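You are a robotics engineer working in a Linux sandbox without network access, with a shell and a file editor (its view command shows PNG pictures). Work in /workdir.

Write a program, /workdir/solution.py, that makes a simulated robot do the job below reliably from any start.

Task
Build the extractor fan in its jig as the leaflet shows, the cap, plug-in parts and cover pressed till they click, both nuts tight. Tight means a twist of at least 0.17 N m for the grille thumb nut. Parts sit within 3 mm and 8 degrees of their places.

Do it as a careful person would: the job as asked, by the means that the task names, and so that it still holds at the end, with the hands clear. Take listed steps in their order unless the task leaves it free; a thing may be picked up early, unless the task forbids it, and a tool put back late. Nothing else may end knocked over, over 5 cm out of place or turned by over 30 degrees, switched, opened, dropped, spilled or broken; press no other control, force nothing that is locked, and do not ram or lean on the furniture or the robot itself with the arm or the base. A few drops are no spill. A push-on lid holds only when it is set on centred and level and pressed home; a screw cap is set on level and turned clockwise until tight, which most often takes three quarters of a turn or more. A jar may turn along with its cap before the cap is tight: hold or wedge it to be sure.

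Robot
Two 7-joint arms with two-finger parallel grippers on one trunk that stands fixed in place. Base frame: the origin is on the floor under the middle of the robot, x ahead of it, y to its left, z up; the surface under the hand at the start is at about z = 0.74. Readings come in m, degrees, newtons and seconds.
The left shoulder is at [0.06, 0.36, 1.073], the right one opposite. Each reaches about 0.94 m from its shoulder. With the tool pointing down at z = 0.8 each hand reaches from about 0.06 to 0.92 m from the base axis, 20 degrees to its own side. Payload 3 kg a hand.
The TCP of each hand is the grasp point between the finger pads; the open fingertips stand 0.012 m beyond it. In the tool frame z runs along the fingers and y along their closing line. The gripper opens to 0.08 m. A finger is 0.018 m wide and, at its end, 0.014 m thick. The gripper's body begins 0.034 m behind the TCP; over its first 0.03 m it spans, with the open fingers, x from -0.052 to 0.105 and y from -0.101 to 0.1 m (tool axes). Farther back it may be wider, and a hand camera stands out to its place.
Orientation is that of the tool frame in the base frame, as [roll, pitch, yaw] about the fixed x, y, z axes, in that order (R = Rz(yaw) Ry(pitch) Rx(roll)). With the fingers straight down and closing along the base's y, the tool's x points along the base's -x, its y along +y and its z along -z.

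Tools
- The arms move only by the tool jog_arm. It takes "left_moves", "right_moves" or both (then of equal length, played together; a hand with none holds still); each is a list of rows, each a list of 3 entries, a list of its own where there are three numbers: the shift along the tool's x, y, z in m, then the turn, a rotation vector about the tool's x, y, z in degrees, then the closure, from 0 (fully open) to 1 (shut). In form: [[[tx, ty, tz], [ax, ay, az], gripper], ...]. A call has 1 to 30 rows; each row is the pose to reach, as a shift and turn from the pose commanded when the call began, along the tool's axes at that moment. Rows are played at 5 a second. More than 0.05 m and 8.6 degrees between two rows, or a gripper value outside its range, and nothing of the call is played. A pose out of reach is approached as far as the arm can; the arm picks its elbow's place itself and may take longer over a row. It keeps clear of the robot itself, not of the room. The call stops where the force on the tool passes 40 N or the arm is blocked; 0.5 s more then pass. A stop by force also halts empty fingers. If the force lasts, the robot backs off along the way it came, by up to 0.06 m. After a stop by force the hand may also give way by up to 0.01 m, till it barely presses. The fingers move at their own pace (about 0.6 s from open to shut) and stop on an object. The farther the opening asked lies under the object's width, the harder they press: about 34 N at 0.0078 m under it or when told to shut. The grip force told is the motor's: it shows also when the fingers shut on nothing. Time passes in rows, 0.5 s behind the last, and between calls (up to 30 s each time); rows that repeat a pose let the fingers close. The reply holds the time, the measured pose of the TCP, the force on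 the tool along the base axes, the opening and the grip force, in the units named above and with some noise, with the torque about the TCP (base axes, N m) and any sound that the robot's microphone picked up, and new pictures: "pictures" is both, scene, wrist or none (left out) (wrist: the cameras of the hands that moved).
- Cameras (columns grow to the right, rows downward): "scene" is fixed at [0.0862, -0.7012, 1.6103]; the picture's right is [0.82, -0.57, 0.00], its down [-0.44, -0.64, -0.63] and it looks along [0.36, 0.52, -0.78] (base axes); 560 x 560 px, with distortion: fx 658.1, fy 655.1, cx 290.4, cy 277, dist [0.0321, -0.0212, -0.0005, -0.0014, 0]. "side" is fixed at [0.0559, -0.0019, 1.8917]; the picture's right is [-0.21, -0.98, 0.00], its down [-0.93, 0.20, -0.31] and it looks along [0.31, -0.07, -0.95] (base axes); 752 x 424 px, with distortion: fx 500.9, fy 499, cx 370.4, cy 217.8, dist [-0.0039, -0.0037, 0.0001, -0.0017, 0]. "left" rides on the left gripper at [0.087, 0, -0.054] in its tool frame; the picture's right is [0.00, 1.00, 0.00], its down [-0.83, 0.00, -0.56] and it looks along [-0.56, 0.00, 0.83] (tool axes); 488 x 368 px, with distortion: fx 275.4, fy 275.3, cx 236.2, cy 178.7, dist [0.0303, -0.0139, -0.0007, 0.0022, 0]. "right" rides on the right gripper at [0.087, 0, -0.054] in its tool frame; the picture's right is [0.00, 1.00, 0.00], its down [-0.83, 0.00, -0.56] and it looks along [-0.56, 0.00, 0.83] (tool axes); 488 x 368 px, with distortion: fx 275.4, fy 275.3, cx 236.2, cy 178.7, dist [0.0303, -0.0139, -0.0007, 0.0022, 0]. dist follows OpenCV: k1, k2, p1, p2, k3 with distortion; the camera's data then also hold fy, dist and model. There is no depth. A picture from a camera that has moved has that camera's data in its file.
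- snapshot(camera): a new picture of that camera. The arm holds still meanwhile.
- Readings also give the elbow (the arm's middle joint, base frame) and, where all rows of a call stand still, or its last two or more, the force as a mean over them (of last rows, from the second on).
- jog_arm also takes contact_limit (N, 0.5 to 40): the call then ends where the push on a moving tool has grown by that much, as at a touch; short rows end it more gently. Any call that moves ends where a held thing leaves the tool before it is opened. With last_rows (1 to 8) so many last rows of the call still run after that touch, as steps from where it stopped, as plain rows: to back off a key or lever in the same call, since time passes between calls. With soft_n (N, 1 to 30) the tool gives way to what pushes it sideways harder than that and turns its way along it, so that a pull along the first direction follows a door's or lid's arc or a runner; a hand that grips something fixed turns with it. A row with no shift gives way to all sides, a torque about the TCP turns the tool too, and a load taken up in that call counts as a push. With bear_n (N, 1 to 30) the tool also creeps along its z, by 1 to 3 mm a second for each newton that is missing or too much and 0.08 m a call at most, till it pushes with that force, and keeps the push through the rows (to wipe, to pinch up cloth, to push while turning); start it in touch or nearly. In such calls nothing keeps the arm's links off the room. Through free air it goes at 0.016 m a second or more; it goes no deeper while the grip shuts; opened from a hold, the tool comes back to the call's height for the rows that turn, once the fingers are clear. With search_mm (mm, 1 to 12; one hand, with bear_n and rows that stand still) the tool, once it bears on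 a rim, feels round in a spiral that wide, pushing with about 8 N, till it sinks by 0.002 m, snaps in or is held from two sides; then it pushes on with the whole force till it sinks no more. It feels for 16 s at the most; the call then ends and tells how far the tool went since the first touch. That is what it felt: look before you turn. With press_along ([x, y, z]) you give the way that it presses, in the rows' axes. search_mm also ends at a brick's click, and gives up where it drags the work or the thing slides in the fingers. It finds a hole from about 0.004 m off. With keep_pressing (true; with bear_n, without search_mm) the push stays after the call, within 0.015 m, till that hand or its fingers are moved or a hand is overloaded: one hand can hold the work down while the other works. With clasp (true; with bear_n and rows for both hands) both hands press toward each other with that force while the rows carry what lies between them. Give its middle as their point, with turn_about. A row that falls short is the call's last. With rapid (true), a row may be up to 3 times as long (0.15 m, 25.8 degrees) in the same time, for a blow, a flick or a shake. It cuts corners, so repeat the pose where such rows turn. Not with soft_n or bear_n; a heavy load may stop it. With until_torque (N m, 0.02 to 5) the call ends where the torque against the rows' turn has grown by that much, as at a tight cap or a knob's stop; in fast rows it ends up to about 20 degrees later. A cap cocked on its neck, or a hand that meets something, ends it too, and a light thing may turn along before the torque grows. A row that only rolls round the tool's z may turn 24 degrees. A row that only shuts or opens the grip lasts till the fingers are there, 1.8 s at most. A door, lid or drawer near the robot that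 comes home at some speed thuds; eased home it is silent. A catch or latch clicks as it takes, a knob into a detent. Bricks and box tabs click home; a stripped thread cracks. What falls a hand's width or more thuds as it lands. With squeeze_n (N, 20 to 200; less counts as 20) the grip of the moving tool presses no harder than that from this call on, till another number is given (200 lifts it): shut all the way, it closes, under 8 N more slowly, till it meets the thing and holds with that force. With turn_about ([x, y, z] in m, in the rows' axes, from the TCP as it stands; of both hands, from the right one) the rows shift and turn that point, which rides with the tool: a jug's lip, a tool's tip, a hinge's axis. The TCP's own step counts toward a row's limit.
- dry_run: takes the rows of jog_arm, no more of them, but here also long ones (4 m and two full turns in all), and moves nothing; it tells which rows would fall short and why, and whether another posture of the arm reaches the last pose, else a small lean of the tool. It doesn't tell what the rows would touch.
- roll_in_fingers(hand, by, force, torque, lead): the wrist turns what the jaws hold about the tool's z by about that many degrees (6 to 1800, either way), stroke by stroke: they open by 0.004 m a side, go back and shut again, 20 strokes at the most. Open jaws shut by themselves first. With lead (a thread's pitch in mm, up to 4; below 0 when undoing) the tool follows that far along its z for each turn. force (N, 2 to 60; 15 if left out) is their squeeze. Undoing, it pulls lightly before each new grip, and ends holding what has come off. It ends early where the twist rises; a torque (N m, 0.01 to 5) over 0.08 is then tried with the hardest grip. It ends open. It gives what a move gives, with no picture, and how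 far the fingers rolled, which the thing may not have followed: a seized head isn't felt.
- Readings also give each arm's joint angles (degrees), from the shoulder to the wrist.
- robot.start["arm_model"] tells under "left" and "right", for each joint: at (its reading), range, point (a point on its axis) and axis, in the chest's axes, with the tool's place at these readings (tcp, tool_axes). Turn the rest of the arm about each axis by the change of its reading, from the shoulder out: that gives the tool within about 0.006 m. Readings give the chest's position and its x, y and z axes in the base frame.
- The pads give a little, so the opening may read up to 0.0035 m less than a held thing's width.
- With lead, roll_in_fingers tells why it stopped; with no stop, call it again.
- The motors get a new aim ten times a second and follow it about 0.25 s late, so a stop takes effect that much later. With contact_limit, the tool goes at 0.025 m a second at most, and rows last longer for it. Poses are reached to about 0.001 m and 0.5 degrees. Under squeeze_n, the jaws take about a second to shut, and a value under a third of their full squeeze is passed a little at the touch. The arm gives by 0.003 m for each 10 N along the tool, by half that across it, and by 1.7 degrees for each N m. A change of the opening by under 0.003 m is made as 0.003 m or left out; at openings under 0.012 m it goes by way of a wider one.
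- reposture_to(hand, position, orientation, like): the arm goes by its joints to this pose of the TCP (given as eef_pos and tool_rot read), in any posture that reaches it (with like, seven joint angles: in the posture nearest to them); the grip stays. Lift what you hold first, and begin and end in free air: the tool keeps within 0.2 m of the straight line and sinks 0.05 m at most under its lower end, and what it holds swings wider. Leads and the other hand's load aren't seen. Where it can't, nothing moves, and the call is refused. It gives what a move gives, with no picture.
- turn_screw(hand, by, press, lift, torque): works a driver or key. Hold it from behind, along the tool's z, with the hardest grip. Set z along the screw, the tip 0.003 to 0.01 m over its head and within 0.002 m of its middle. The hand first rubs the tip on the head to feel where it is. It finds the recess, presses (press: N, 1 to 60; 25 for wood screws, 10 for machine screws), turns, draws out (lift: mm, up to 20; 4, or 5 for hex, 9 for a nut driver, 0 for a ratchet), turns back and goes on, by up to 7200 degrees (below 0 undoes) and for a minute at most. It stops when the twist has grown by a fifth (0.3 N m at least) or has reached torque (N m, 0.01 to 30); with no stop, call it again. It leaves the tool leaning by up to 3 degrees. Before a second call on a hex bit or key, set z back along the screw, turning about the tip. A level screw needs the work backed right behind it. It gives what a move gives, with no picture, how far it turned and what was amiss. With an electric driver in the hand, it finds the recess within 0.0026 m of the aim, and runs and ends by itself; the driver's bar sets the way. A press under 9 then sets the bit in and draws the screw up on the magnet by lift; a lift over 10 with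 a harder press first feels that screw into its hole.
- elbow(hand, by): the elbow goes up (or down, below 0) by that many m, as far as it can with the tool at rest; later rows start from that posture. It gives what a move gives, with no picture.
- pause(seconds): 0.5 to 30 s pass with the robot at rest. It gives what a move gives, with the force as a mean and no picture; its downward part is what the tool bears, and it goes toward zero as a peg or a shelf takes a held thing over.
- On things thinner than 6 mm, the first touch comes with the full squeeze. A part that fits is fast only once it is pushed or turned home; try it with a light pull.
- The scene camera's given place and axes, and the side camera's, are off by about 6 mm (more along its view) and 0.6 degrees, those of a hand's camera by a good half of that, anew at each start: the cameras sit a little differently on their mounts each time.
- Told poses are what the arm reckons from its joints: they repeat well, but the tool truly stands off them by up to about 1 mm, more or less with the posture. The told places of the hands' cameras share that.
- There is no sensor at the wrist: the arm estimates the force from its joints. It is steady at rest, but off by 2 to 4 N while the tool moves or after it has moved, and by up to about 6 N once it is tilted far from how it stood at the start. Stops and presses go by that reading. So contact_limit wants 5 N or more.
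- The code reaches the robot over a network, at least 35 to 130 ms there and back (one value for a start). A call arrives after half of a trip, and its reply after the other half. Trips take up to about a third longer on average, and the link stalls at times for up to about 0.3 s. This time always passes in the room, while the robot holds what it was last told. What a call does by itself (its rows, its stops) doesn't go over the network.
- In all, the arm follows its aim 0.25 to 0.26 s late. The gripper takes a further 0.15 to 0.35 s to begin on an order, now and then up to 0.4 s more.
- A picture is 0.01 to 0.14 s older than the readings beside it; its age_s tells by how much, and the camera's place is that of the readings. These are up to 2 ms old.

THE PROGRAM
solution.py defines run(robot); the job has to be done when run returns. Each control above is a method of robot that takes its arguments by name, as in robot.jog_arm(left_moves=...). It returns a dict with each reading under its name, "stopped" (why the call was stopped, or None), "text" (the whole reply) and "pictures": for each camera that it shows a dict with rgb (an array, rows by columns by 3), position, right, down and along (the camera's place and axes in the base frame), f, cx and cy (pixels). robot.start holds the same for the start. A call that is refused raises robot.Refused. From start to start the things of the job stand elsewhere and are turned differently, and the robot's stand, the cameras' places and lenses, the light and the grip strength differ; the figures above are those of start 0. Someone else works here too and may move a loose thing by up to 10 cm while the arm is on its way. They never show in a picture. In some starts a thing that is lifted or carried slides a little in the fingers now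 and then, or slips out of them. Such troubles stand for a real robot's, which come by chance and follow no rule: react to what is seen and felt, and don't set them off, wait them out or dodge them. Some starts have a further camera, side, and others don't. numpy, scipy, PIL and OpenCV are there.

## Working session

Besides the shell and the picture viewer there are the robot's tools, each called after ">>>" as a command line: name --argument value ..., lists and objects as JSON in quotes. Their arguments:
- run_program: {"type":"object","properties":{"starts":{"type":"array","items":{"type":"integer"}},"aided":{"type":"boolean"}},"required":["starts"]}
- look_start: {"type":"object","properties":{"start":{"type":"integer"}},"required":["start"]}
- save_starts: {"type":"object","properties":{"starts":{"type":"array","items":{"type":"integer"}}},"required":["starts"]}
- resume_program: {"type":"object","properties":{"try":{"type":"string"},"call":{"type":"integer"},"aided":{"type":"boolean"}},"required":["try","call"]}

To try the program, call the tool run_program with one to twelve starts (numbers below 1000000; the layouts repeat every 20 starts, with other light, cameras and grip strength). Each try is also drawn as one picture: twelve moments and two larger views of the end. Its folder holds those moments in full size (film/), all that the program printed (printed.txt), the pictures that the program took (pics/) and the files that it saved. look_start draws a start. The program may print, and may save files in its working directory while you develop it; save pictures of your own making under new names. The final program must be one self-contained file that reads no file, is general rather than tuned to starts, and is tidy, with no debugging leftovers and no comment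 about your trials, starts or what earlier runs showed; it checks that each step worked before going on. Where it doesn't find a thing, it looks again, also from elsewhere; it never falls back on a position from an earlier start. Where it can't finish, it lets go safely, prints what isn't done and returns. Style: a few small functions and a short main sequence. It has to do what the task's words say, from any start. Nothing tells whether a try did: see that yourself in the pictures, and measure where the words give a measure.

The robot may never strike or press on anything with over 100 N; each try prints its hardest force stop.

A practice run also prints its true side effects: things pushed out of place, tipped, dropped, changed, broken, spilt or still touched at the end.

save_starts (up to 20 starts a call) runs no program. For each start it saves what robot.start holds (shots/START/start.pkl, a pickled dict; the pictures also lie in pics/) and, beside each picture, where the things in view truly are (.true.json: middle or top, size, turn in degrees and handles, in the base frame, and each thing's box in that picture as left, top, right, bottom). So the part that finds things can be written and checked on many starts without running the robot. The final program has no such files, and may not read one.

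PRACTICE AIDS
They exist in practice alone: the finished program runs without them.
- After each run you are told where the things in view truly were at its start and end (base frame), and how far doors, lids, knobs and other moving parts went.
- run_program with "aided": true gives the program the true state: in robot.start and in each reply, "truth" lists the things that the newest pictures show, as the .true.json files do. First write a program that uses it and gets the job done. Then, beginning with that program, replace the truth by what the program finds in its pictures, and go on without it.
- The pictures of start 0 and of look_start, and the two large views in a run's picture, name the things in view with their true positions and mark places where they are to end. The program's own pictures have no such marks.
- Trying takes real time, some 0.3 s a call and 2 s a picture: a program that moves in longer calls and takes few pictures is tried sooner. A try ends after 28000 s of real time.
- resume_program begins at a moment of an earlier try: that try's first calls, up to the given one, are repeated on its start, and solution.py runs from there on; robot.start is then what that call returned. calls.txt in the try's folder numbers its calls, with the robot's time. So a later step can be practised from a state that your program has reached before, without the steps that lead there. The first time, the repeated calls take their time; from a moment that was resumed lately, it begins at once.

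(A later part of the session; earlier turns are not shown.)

View /workdir/dev/v/m_scene.png

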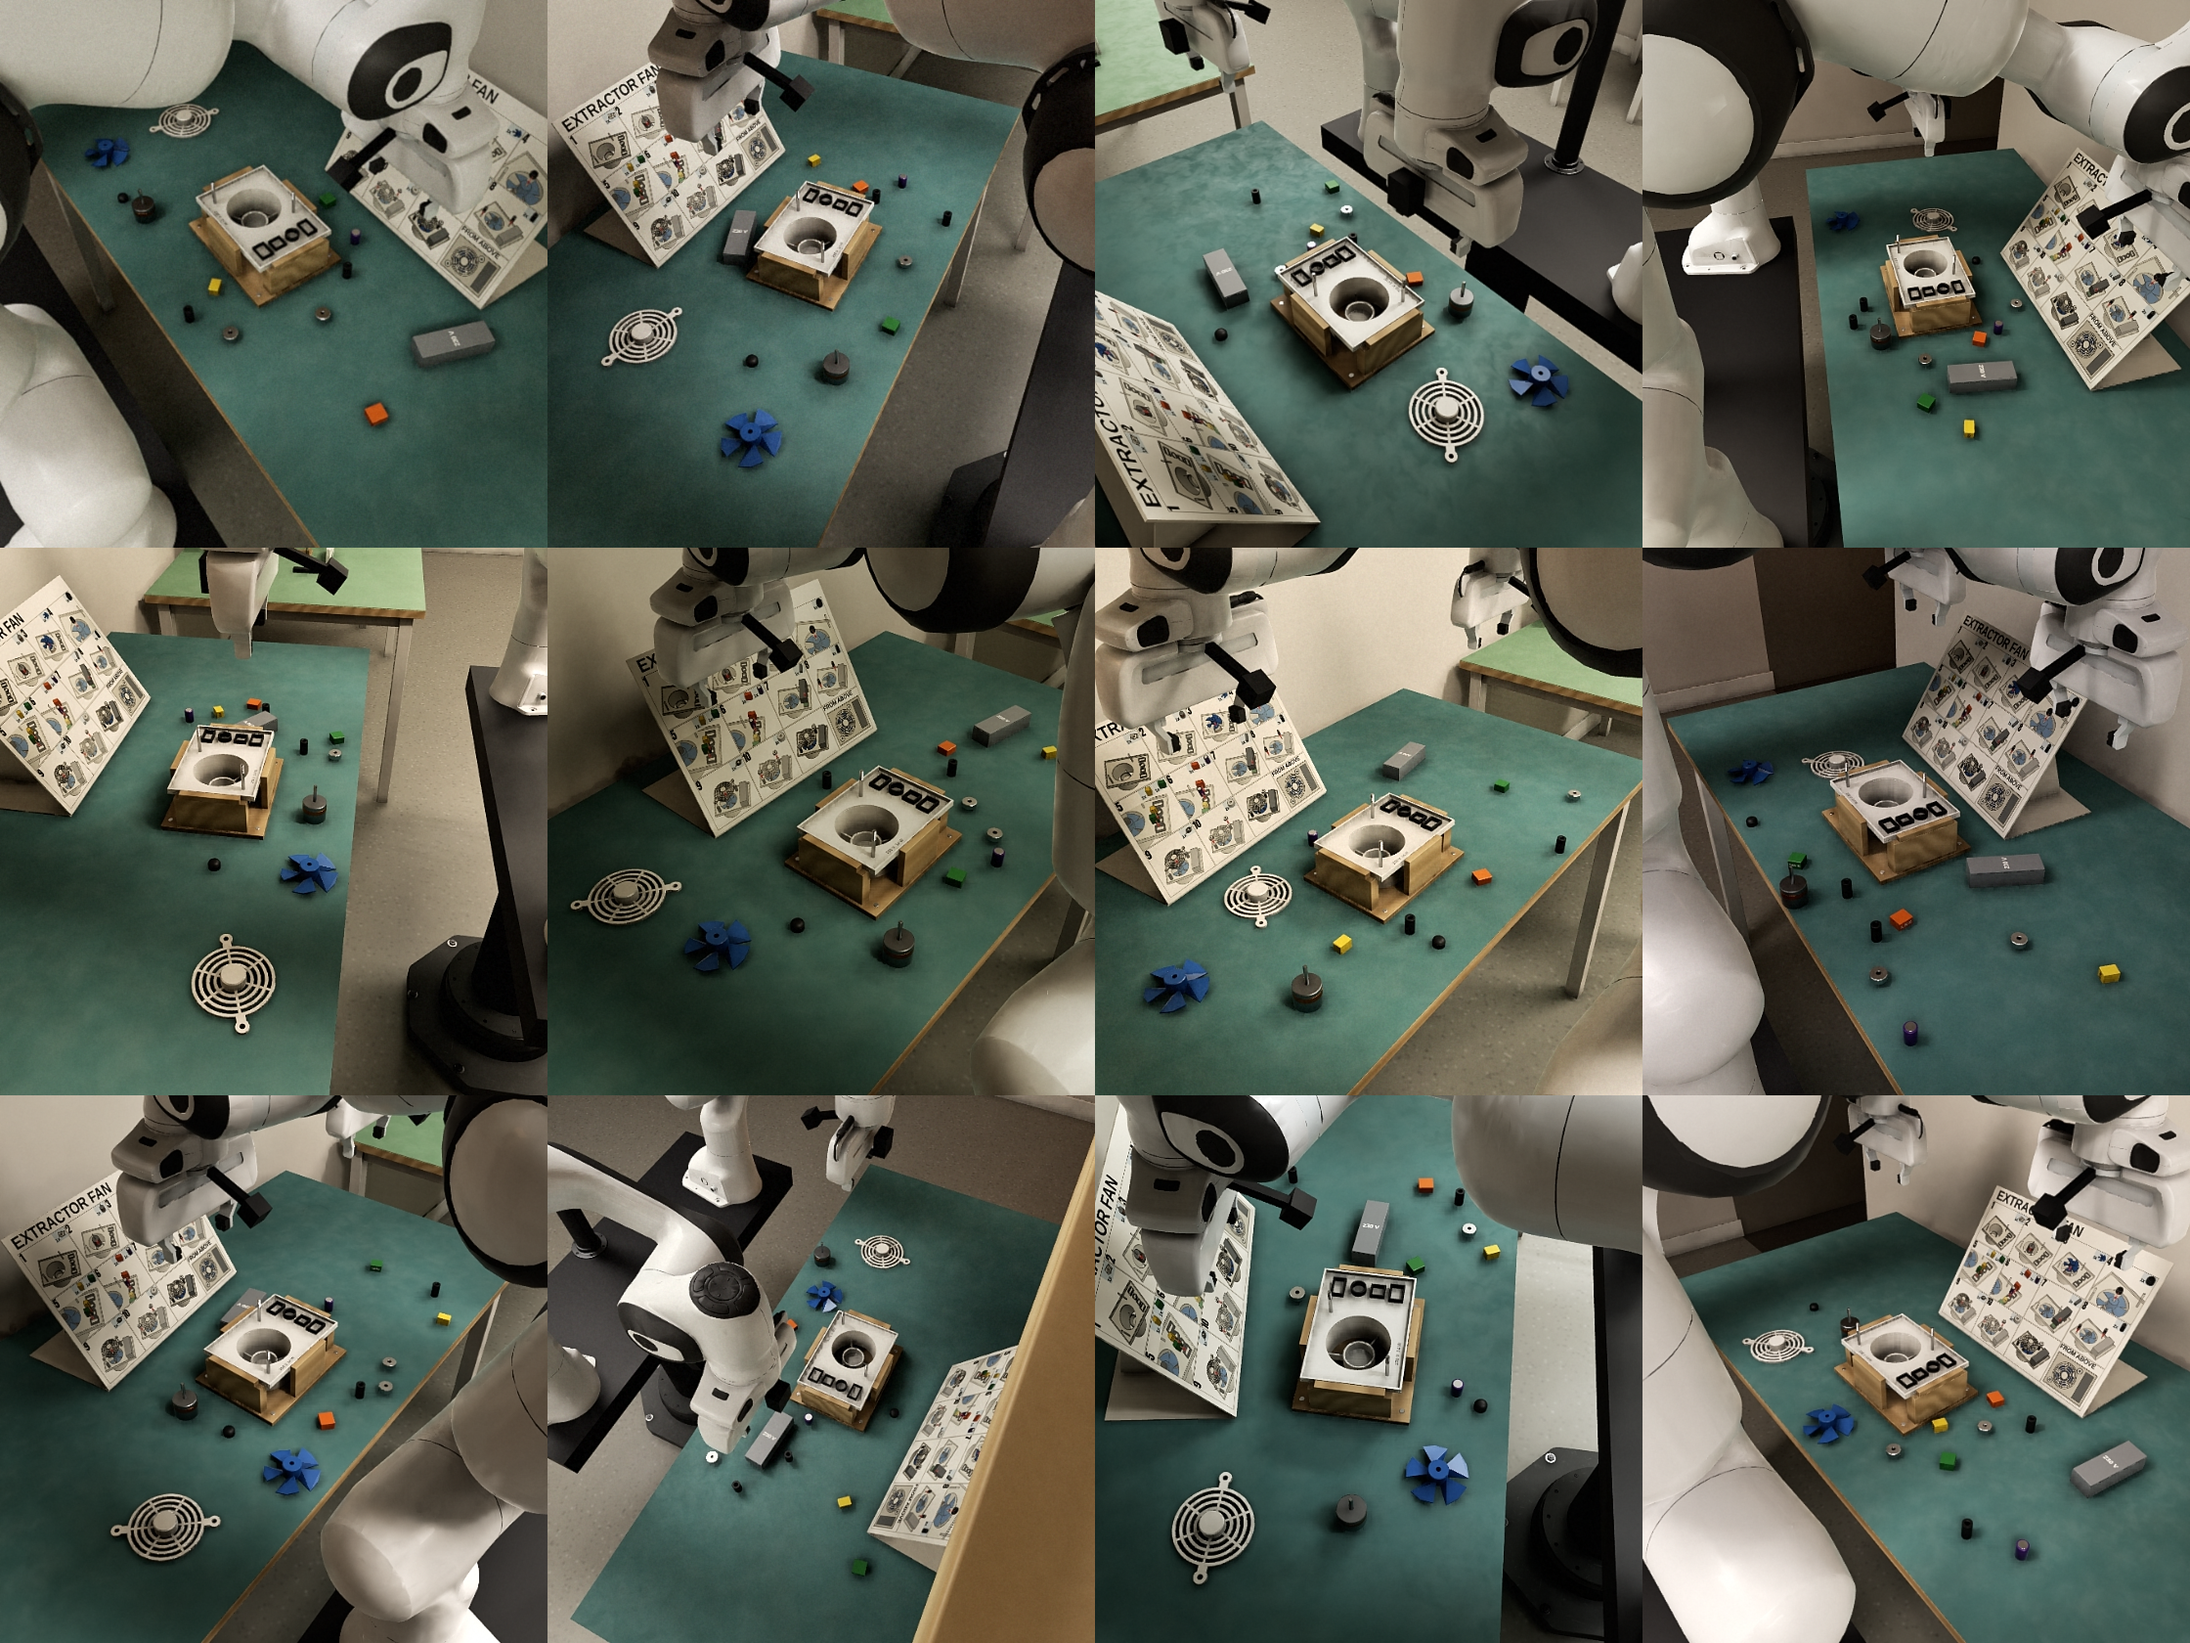

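View /workdir/dev/v/m_side.png

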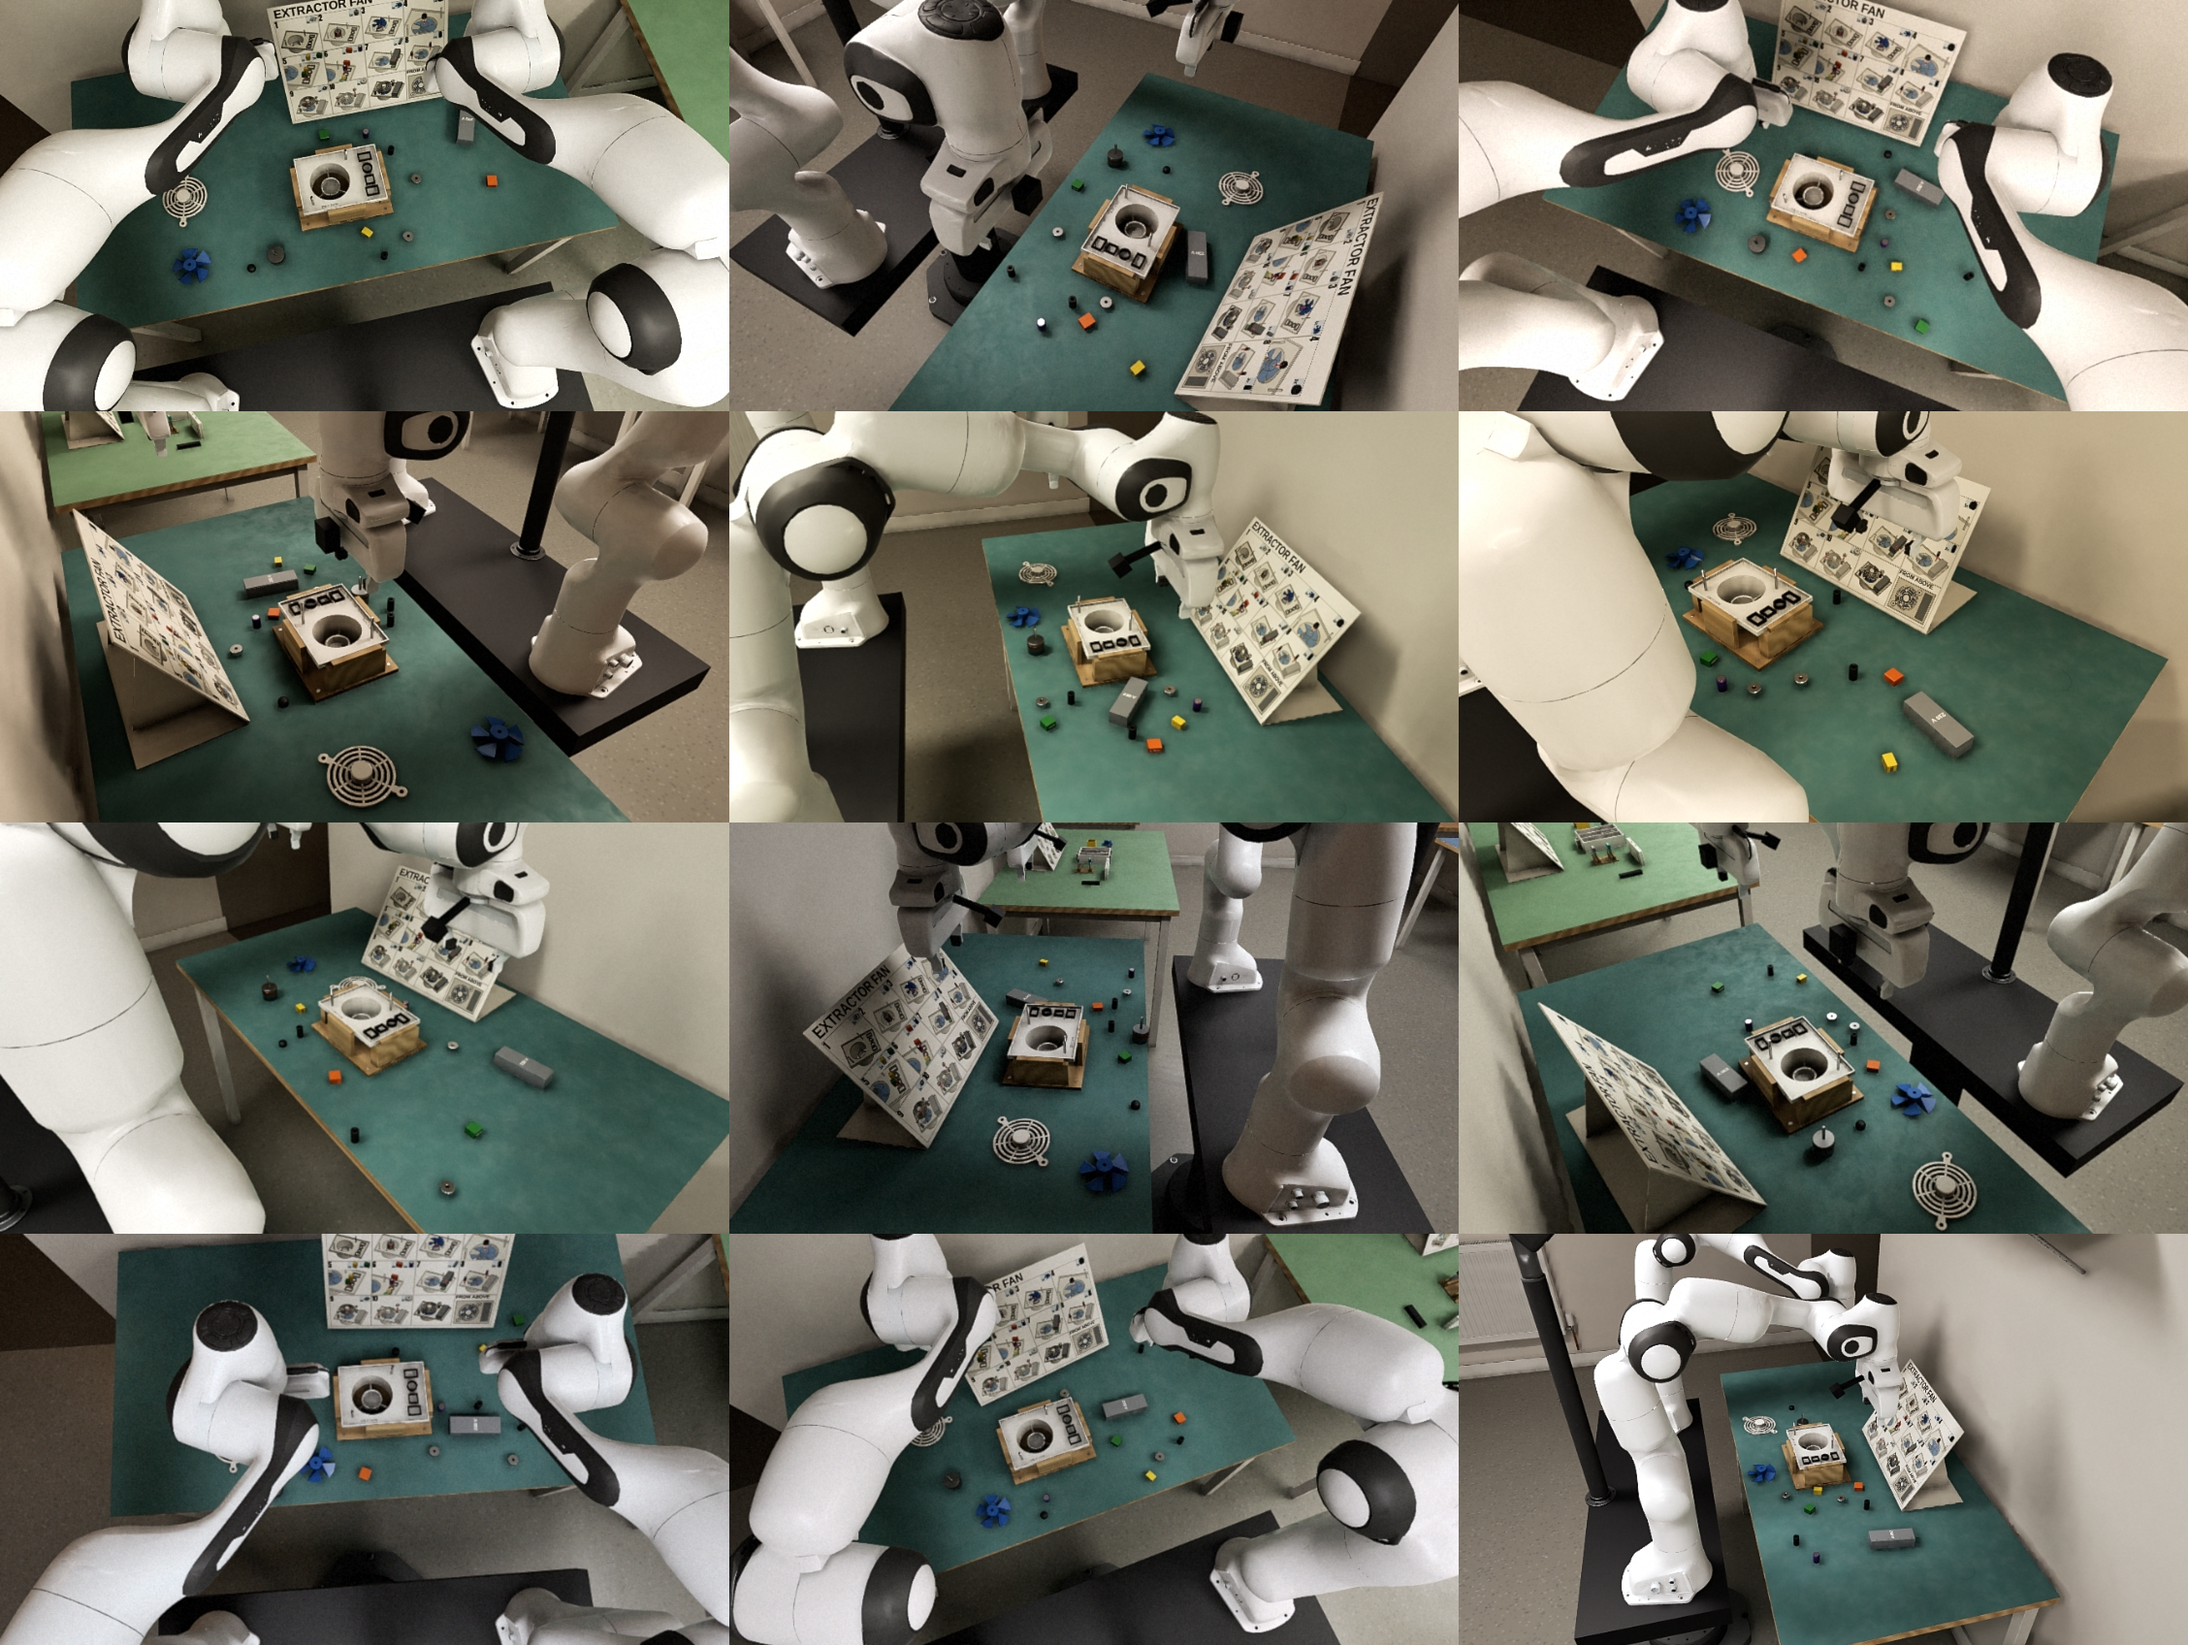

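```bash
cd /workdir; cat > dev/truth.py <<'E'
import json,glob
def truth(i):
    T={}
    for f in glob.glob(f'/workdir/shots/{i}/pics/*.true.json'):
        for t in json.load(open(f))['things']:
            T[(t['name'],tuple(t['centre']))]=t
    return [T[k] for k in sorted(T)]
E
cd dev; python3 -c "
from truth import truth
import collections
D=collections.defaultdict(list)
for i in range(20):
    T=truth(i)
    if len(T)!=15: print(i,len(T))
    for t in T: D[t['name']].append((i,t))
for n,L in D.items():
    print(n,set(tuple(t['size']) for i,t in L),set(t['tilt'] for i,t in L),set(tuple(t['foot_top_z']) for i,t in L), set(k for i,t in L for k in t)-{'name','centre','size','yaw','tilt','foot_top_z','box'})
    print('   ',' '.join('%d:(%d,%d,%d)'%(i,t['centre'][0]*1000,t['centre'][1]*1000,t['yaw']) for i,t in L))
"
```

```text
1 14
4 14
6 14
8 14
12 14
14 14
15 14
16 14
17 14
19 14
capacitor {(0.018, 0.018, 0.027)} {0} {(0.74, 0.767)} set()
    0:(632,-143,-119) 1:(520,-308,145) 2:(452,-122,130) 3:(557,-41,53) 4:(778,-139,149) 5:(335,-47,-106) 6:(743,29,154) 7:(302,-339,-113) 8:(511,-156,-58) 9:(569,-192,17) 10:(392,48,-86) 11:(400,-400,100) 12:(357,-262,-64) 13:(309,-387,-130) 14:(612,-147,-6) 15:(407,-18,22) 16:(567,-280,170) 17:(580,-255,147) 18:(301,-242,-85) 19:(527,-193,174)
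damp sensor {(0.016, 0.016, 0.024)} {90} {(0.74, 0.756)} set()
    0:(370,-89,-136) 1:(723,-296,66) 2:(409,-166,107) 3:(431,-243,73) 4:(722,-172,-60) 5:(404,-364,58) 6:(524,192,89) 7:(583,-392,-20) 8:(304,-261,-169) 9:(711,-317,-140) 10:(355,-231,26) 11:(470,-138,-20) 12:(415,-234,-139) 13:(602,-216,53) 14:(743,36,-84) 15:(673,-317,-133) 16:(443,-191,-121) 17:(402,-438,72) 18:(534,-250,151) 19:(468,-363,-103)
extractor fan leaflet {(0.42, 0.193, 0.265)} {0} {(0.74, 1.005)} set()
    0:(799,-172,-90) 2:(829,83,-90) 3:(757,-3,-88) 5:(802,-23,-91) 7:(762,131,-95) 9:(883,-145,-94) 10:(840,-54,-81) 11:(787,-71,-92) 13:(768,-118,-92) 18:(806,168,-101)
fan grille {(0.115, 0.115, 0.018)} {0} {(0.74, 0.758)} set()
    0:(556,337,-54) 1:(772,249,28) 2:(501,283,-175) 3:(530,386,-99) 4:(548,494,-114) 5:(715,358,10) 6:(711,191,97) 7:(509,313,-88) 8:(412,409,-2) 9:(524,314,-48) 10:(703,303,46) 11:(357,256,-96) 12:(619,243,172) 13:(584,301,-161) 14:(529,279,2) 15:(647,199,175) 16:(746,379,112) 17:(622,274,89) 18:(570,425,84) 19:(808,381,-9)
fan housing {(0.2, 0.144, 0.111)} {0} {(0.752, 0.863)} set()
    0:(495,-50,-90) 1:(595,-50,-90) 2:(495,50,-90) 3:(445,100,-90) 4:(645,100,-90) 5:(495,50,-90) 6:(595,0,-90) 7:(495,50,-90) 8:(495,50,-90) 9:(595,-50,-90) 10:(545,0,-90) 11:(495,0,-90) 12:(545,-50,-90) 13:(495,-50,-90) 14:(545,50,-90) 15:(545,-50,-90) 16:(595,0,-90) 17:(545,-50,-90) 18:(495,50,-90) 19:(645,50,-90)
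fan impeller {(0.089, 0.089, 0.025)} {0} {(0.74, 0.765)} set()
    0:(375,336,-141) 1:(514,332,-25) 2:(355,336,-21) 3:(294,433,19) 4:(472,285,157) 5:(543,338,-30) 6:(653,394,-7) 7:(344,371,-151) 8:(325,222,45) 9:(452,118,171) 10:(408,188,135) 11:(320,-10,-121) 12:(454,273,-109) 13:(421,385,-145) 14:(398,350,102) 15:(441,283,-157) 16:(594,343,-6) 17:(434,270,167) 18:(374,393,59) 19:(598,356,-128)
fan motor {(0.041, 0.041, 0.07)} {0} {(0.74, 0.81)} set()
    0:(355,134,116) 1:(448,178,66) 2:(339,156,-42) 3:(321,-15,95) 4:(480,142,40) 5:(347,196,166) 6:(493,297,-128) 7:(277,-27,-48) 8:(545,227,18) 9:(397,220,67) 10:(519,264,-55) 11:(499,196,-89) 12:(457,115,130) 13:(548,112,54) 14:(372,180,127) 15:(396,-104,33) 16:(496,162,9) 17:(663,98,-39) 18:(426,259,114) 19:(685,222,50)
grille spacer {(0.015, 0.015, 0.03)} {0} {(0.74, 0.77)} set()
    0:(303,-117,-3) 0:(570,-196,55) 1:(399,-235,-48) 1:(551,-237,-151) 2:(378,-91,-44) 2:(447,-330,-22) 3:(274,41,104) 3:(302,88,26) 4:(522,-53,-108) 4:(620,-180,-180) 5:(513,-201,-70) 5:(662,-31,10) 6:(381,-234,-85) 6:(467,101,128) 7:(347,-165,38) 7:(351,-59,-90) 8:(329,15,17) 8:(360,-332,58) 9:(507,-382,-70) 9:(569,-283,48) 10:(419,-346,43) 10:(726,-359,109) 11:(362,-328,68) 11:(591,-239,-58) 12:(478,-303,-93) 12:(633,-450,99) 13:(311,-73,-144) 13:(403,-310,-169) 14:(589,-256,162) 14:(750,-123,-168) 15:(365,-248,8) 15:(411,-314,23) 16:(401,-103,35) 16:(432,-306,74) 17:(422,-251,47) 17:(660,-264,-168) 18:(395,-417,108) 18:(581,-98,141) 19:(511,-120,142) 19:(808,-79,-149)
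grille thumb nut {(0.024, 0.024, 0.014)} {0} {(0.74, 0.754)} set()
    0:(339,-185,18) 0:(482,-241,-77) 1:(433,-96,-106) 1:(611,-203,-39) 2:(327,-176,168) 2:(527,-113,-5) 3:(394,-84,98) 3:(620,19,100) 4:(459,-44,29) 4:(739,-77,-10) 5:(367,-96,-145) 5:(440,-140,137) 6:(440,-415,-140) 6:(725,-157,144) 7:(314,-234,48) 7:(516,-281,-37) 8:(299,-23,173) 8:(326,-82,164) 9:(429,-351,-158) 9:(463,-166,121) 10:(396,-275,30) 10:(665,-96,10) 11:(371,-136,129) 11:(527,-190,59) 12:(436,-385,30) 12:(552,-217,116) 13:(557,-316,-4) 13:(613,-153,76) 14:(530,-92,106) 14:(605,-105,-120) 15:(434,-264,-152) 15:(683,-185,148) 16:(627,-231,157) 16:(707,-84,137) 17:(356,-72,-14) 17:(443,-334,-146) 18:(353,-139,-84) 18:(629,-51,-71) 19:(504,-284,80) 19:(596,-391,-63)
shaft cap {(0.02, 0.02, 0.014)} {0} {(0.74, 0.754)} set()
    0:(341,199,57) 1:(581,216,-22) 2:(682,-57,-164) 3:(586,188,42) 4:(623,288,-159) 5:(484,244,167) 6:(416,97,-91) 7:(289,203,-171) 8:(455,220,-117) 9:(726,-95,61) 10:(354,69,73) 11:(489,336,68) 12:(671,-18,-52) 13:(516,193,-154) 14:(400,104,36) 15:(365,147,-138) 16:(430,88,176) 17:(498,127,7) 18:(631,226,111) 19:(458,0,-55)
terminal block {(0.026, 0.014, 0.024)} {90} {(0.74, 0.754)} set()
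    0:(437,-427,168) 1:(595,-257,62) 2:(353,56,-30) 3:(512,-56,61) 4:(653,-218,-10) 5:(560,-258,83) 6:(447,-75,61) 7:(393,-155,10) 8:(339,104,137) 9:(420,4,-25) 10:(482,-374,9) 11:(594,-149,73) 12:(479,-238,53) 13:(424,-221,-118) 14:(537,-265,-163) 15:(501,-231,-149) 16:(464,-103,31) 17:(528,-447,-44) 18:(662,-112,-127) 19:(582,-136,-166)
timer module {(0.024, 0.016, 0.024)} {90} {(0.74, 0.756)} set()
    0:(652,-37,90) 1:(403,55,-4) 2:(299,-262,79) 3:(374,-177,136) 4:(460,-107,26) 5:(363,25,13) 6:(572,-356,3) 7:(315,53,-45) 8:(509,-344,-157) 9:(787,-413,-169) 10:(480,-182,38) 11:(427,-209,40) 12:(397,-19,92) 13:(609,-299,-5) 14:(685,14,-68) 15:(626,-444,-175) 16:(582,-364,-78) 17:(567,-334,136) 18:(353,89,-72) 19:(577,-330,-140)
wiring cover {(0.04, 0.12, 0.032)} {0} {(0.74, 0.772)} set()
    0:(609,-407,69) 1:(739,-13,-160) 2:(615,-158,-10) 3:(483,-152,-98) 4:(640,-95,-40) 5:(513,-379,168) 6:(787,-307,8) 7:(588,-152,64) 8:(630,-31,11) 9:(517,-267,-4) 10:(564,-239,176) 11:(614,-385,-99) 12:(724,-268,-88) 13:(416,-390,-63) 14:(397,-316,-36) 15:(589,-269,19) 16:(811,-353,150) 17:(620,-435,-44) 18:(429,-336,-96) 19:(707,-174,27)
```

>>> look_start --start 9

```text
clock: 0.0
left_eef_pos: [0.5073, 0.1576, 1.1202]
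left_tool_rot: [-180.0, 0.0, 179.8]
left_ft_force: [0.0, 0.0, 0.0]
left_torque: [0.0, 0.0, 0.0]
left_width: 0.0801
left_finger_force: 0.0
left_joint angles: [17.9, -11.8, 6.1, 124.4, 1.4, 67.3, 23.1]
left_elbow: [0.0718, 0.347, 1.3988]
right_eef_pos: [0.5529, -0.3062, 1.048]
right_tool_rot: [180.0, 0.0, -180.0]
right_ft_force: [0.0, 0.0, 0.0]
right_torque: [0.0, 0.0, 0.0]
right_width: 0.0801
right_finger_force: 0.1
right_joint angles: [2.9, -7.3, 3.2, 130.6, 0.5, 56.7, 5.9]
right_elbow: [0.1009, -0.3531, 1.397]
chest position: [0.0001, -0.0002, 1.0729]
chest axes: [[1.0, 0.0, 0.0], [0.0, 1.0, 0.0], [0.0, 0.0, 1.0]]
pictures: runs/002_start9/pics/000_scene.png, runs/002_start9/pics/000_right.png, runs/002_start9/pics/000_left.png, runs/002_start9/pics/000_side.png
```

```bash
cd /workdir; cat > dev/base.py <<'E'
import numpy as np, cv2, pickle
from scipy.spatial.transform import Rotation as Rot

DOWN = np.diag([-1.0, 1.0, -1.0])
def Rz(d): return Rot.from_euler('z', d, degrees=True).as_matrix()
def Ry(d): return Rot.from_euler('y', d, degrees=True).as_matrix()
def Rx(d): return Rot.from_euler('x', d, degrees=True).as_matrix()
CAM_P = np.array([0.087, 0, -0.054])

class Arm:
    def __init__(s, robot, side):
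        s.robot, s.side, s.r = robot, side, robot.start
        s.grip = float(np.clip(1 - s.width / 0.08, 0, 1))
        if s.r[side + '_finger_force'] > 5: s.grip = 1.0
        s.sync()
    def sync(s):
        s.cp, s.cR = s.p, s.R
    @property
    def p(s): return np.array(s.r[s.side + '_eef_pos'])
    @property
    def R(s): return Rot.from_euler('xyz', s.r[s.side + '_tool_rot'], degrees=True).as_matrix()
    @property
    def width(s): return s.r[s.side + '_width']
    @property
    def force(s): return np.array(s.r[s.side + '_ft_force'])
    def rows(s, p, R, step=0.045, turn=8.0, hold=0):
        d = s.cR.T @ (np.asarray(p) - s.cp)
        w = Rot.from_matrix(s.cR.T @ R).as_rotvec(degrees=True)
        n = max(1, int(np.ceil(max(np.linalg.norm(d) / step, np.linalg.norm(w) / turn))))
        return [[(d * min(1, k / n)).tolist(), (w * min(1, k / n)).tolist(), s.grip] for k in range(1, n + 1 + hold)]
    def jog(s, rows, **kw):
        s.r = s.robot.jog_arm(**{s.side + '_moves': rows}, **kw)
        if s.r['stopped'] or 'bear_n' in kw or 'soft_n' in kw: s.sync()
        else:
            s.cp = s.cp + s.cR @ np.array(rows[-1][0]); s.cR = s.cR @ Rot.from_rotvec(rows[-1][1], degrees=True).as_matrix()
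        return s.r
    def go(s, p=None, R=None, grip=None, step=0.045, turn=8.0, hold=0, **kw):
        p = s.cp if p is None else np.asarray(p, float); R = s.cR if R is None else R
        if grip is not None: s.grip = grip
        while True:
            rows = s.rows(p, R, step, turn, hold)
            s.jog(rows[:30], **kw)
            if s.r['stopped']: print('STOP', s.r['stopped'])
            if len(rows) <= 30 or s.r['stopped']: return s.r
    def snap(s, name=None):
        r = s.robot.snapshot(camera=s.side)
        pic = r['pictures'][s.side]
        if name:
            pic = dict(pic, tcp=s.p, R=s.R, width=s.width, side=s.side)
            pickle.dump(pic, open(name + '.pkl', 'wb'))
        return pic
E
cat > dev/e1.py <<'E'
def run(robot):
    R_ = Arm(robot, 'right'); L_ = Arm(robot, 'left')
    L_.go([0.45, 0.4, 1.1])
    c = np.array([0.799, -0.172, 0.873])
    lean = 35
    n = np.array([-np.cos(np.radians(lean)), 0, np.sin(np.radians(lean))]); up = np.array([n[2], 0, -n[0]])
    R = Ry(-21) @ DOWN
    def view(pt, d, name):
        R_.go(pt + n * d - R @ CAM_P, R, hold=1)
        print(name, R_.p - R_.cp, Rot.from_matrix(R_.R.T @ R_.cR).as_rotvec(degrees=True))
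        R_.snap(name)
    view(c, 0.30, 'L_all')
    print(R_.r['text'])
    k = 0
    for v in (0.095, 0.0, -0.07):
        for y in (0.15, 0.05, -0.05, -0.15):
            view(c + up * v + [0, y, 0], 0.15 if v > -0.05 else 0.17, 'L_%d' % k); k += 1
E
cat dev/base.py dev/e1.py > solution.py
```

```text
(no output)
```

>>> run_program --starts '[0]' --aided true

```text
start 0: the program ran to its end; ended at 27 s after 27 calls; force stops 0; side effects: none; picture: runs/003_start0/film.png
truly, at the start (base frame, m): fan motor middle [0.355, 0.134, 0.775], turned 116.0 degrees; fan impeller middle [0.375, 0.336, 0.753], turned -141.0 degrees; capacitor middle [0.632, -0.143, 0.753], turned -119.0 degrees; grille spacer middle [0.303, -0.117, 0.755], turned -3.0 degrees; grille spacer middle [0.57, -0.196, 0.755], turned 55.0 degrees; fan grille middle [0.556, 0.337, 0.749], turned -54.0 degrees; shaft cap middle [0.341, 0.199, 0.747], turned 57.0 degrees; timer module middle [0.652, -0.037, 0.748], turned 90.0 degrees; damp sensor middle [0.37, -0.089, 0.748], turned -136.0 degrees; terminal block middle [0.437, -0.427, 0.747], turned 168.0 degrees; wiring cover middle [0.609, -0.407, 0.756], turned 69.0 degrees; grille thumb nut middle [0.482, -0.241, 0.747], turned -77.0 degrees; grille thumb nut middle [0.339, -0.185, 0.747], turned 18.0 degrees; fan housing middle [0.495, -0.05, 0.807], turned -90.0 degrees; extractor fan leaflet middle [0.799, -0.172, 0.873], turned -90.0 degrees
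truly, at the end (base frame, m): fan motor middle [0.355, 0.134, 0.775], turned 116.0 degrees; fan impeller middle [0.375, 0.336, 0.753], turned -141.0 degrees; capacitor middle [0.632, -0.143, 0.753], turned -119.0 degrees; grille spacer middle [0.303, -0.117, 0.755], turned -3.0 degrees; grille spacer middle [0.57, -0.196, 0.755], turned 55.0 degrees; fan grille middle [0.556, 0.337, 0.749], turned -54.0 degrees; shaft cap middle [0.341, 0.199, 0.747], turned 57.0 degrees; timer module middle [0.652, -0.037, 0.748], turned 90.0 degrees; damp sensor middle [0.37, -0.089, 0.748], turned -136.0 degrees; terminal block middle [0.437, -0.427, 0.747], turned 168.0 degrees; wiring cover middle [0.609, -0.407, 0.756], turned 69.0 degrees; grille thumb nut middle [0.482, -0.241, 0.747], turned -77.0 degrees; grille thumb nut middle [0.339, -0.185, 0.747], turned 18.0 degrees; extractor fan leaflet middle [0.799, -0.172, 0.873], turned -90.0 degrees; fan housing middle [0.495, -0.05, 0.807], turned -90.0 degrees
L_all [-5.27753094e-04  0.00000000e+00 -3.75994849e-05] [-0.23550991 -0.40016272 -0.09278455]
clock: 4.6
left_eef_pos: [0.4506, 0.3992, 1.0998]
left_tool_rot: [-180.0, 0.0, -180.0]
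left_ft_force: [0.2, -0.8, -0.4]
left_torque: [0.2, -0.16, -0.21]
left_width: 0.0799
left_finger_force: 0.1
left_joint angles: [5.5, -29.2, -10.0, 143.0, -5.3, 65.9, -1.1]
left_elbow: [-0.021, 0.3819, 1.3889]
right_eef_pos: [0.6533, -0.172, 1.0258]
right_tool_rot: [-179.8, 20.6, 179.9]
right_ft_force: [-2.2, 1.4, 0.0]
right_torque: [-0.19, -0.05, -0.19]
right_width: 0.0799
right_finger_force: 0.1
right_joint angles: [6.9, 7.8, 11.5, 122.1, -15.4, 31.5, 29.9]
right_elbow: [0.1799, -0.329, 1.3751]
right joints allow a turn about the tool's z of: [90.0, -240.0]
chest position: [0.0004, 0.0, 1.073]
chest axes: [[1.0, 0.0002, 0.0], [-0.0002, 1.0, 0.0], [0.0, 0.0, 1.0]]
L_0 [ 0.00010968 -0.0003     -0.00032058] [-0.13567369 -0.20008144 -0.09324595]
L_1 [ 9.6788093e-06 -2.0000000e-04 -2.2057824e-04] [-0.03567382 -0.19999995 -0.09342049]
L_2 [-9.03211907e-05 -3.00000000e-04 -1.20578240e-04] [-0.03567382 -0.19999995 -0.09342049]
L_3 [-0.00029032 -0.0008     -0.00062058] [-0.07134764 -0.1999998  -0.18684099]
L_4 [-0.00010056  0.0002      0.00019887] [-0.13567369 -0.20008144 -0.09324595]
L_5 [-0.00050056 -0.0004     -0.00010113] [-0.03567382 -0.19999995 -0.09342049]
L_6 [-0.00060056 -0.0007     -0.00020113] [-0.07134764 -0.1999998  -0.18684099]
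L_7 [-6.00559737e-04  1.00000000e-04  1.98865968e-04] [-0.03567382 -0.19999995 -0.09342049]
L_8 [-6.71683070e-05 -1.00000000e-04 -3.32019659e-04] [-0.13567369 -0.20008144 -0.09324595]
L_9 [-6.7168307e-05 -5.0000000e-04  6.7980341e-05] [-0.03567382 -0.19999995 -0.09342049]
L_10 [-6.71683070e-05 -5.55111512e-17 -1.32019659e-04] [-0.03567382 -0.19999995 -0.09342049]
L_11 [-0.00046717 -0.0002     -0.00043202] [-0.03567382 -0.19999995 -0.09342049]
```

```bash
cd /workdir; ls runs/003_start0 runs/003_start0/*/; cat runs/003_start0/calls.txt | head; cat > dev/mont.py <<'E'
import sys,pickle,numpy as np,cv2
def load(f):
    if f.endswith('.pkl'): return pickle.load(open(f,'rb'))['rgb']
    return cv2.imread(f)[...,::-1]
def mont(ims,cols,out,scale=1,rot=False,labels=None):
    ims=[np.ascontiguousarray(i[::-1,::-1] if rot else i) for i in ims]
    ims=[cv2.resize(i,None,fx=scale,fy=scale,interpolation=cv2.INTER_CUBIC if scale>1 else cv2.INTER_AREA) for i in ims]
    h=max(i.shape[0] for i in ims);w=max(i.shape[1] for i in ims)
    M=np.zeros((h*((len(ims)+cols-1)//cols),w*cols,3),np.uint8)
    for k,i in enumerate(ims):
        if labels: cv2.putText(i,str(labels[k]),(3,14),0,0.45,(255,255,0),1,cv2.LINE_AA)
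        M[(k//cols)*h:(k//cols)*h+i.shape[0],(k%cols)*w:(k%cols)*w+i.shape[1]]=i
    cv2.imwrite(out,M[...,::-1])
if __name__=='__main__':
    out,cols,scale,rot=sys.argv[1:5]
    fs=sys.argv[5:]
    mont([load(f) for f in fs],int(cols),'/workdir/dev/v/'+out+'.png',float(scale),int(rot),[f.split('/')[-1][:-4] for f in fs])
E
cd runs/003_start0; python3 ../../dev/mont.py a 1 3 1 $(find . -name L_all.pkl);  python3 ../../dev/mont.py b 2 2 1 $(for i in 0 1 2 3; do find . -name L_$i.pkl; done)
```

```text
runs/003_start0:
L_0.pkl
L_1.pkl
L_10.pkl
L_11.pkl
L_2.pkl
L_3.pkl
L_4.pkl
L_5.pkl
L_6.pkl
L_7.pkl
L_8.pkl
L_9.pkl
L_all.pkl
calls.txt
film
film.png
pics
printed.txt
solution.py

runs/003_start0/film/:
00_0s.png
01_0s.png
02_7s.png
03_7s.png
04_12s.png
05_12s.png
06_18s.png
07_18s.png
08_24s.png
09_24s.png
10_27s.png
11_27s.png

runs/003_start0/pics/:
000_left.json
000_left.png
000_right.json
000_right.png
000_scene.json
000_scene.png
000_side.json
000_side.png
003_right.json
003_right.png
006_right.json
006_right.png
008_right.json
008_right.png
010_right.json
010_right.png
012_right.json
012_right.png
015_right.json
015_right.png
017_right.json
017_right.png
020_right.json
020_right.png
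022_right.json
022_right.png
024_right.json
024_right.png
027_right.json
027_right.png
029_right.json
029_right.png
031_right.json
031_right.png
1 2.8 s jog_arm
2 4.6 s jog_arm
3 4.7 s snapshot
4 7.0 s jog_arm
5 7.1 s snapshot
6 8.5 s jog_arm
7 8.7 s snapshot
8 10.3 s jog_arm
9 10.4 s snapshot
10 11.8 s jog_arm
```

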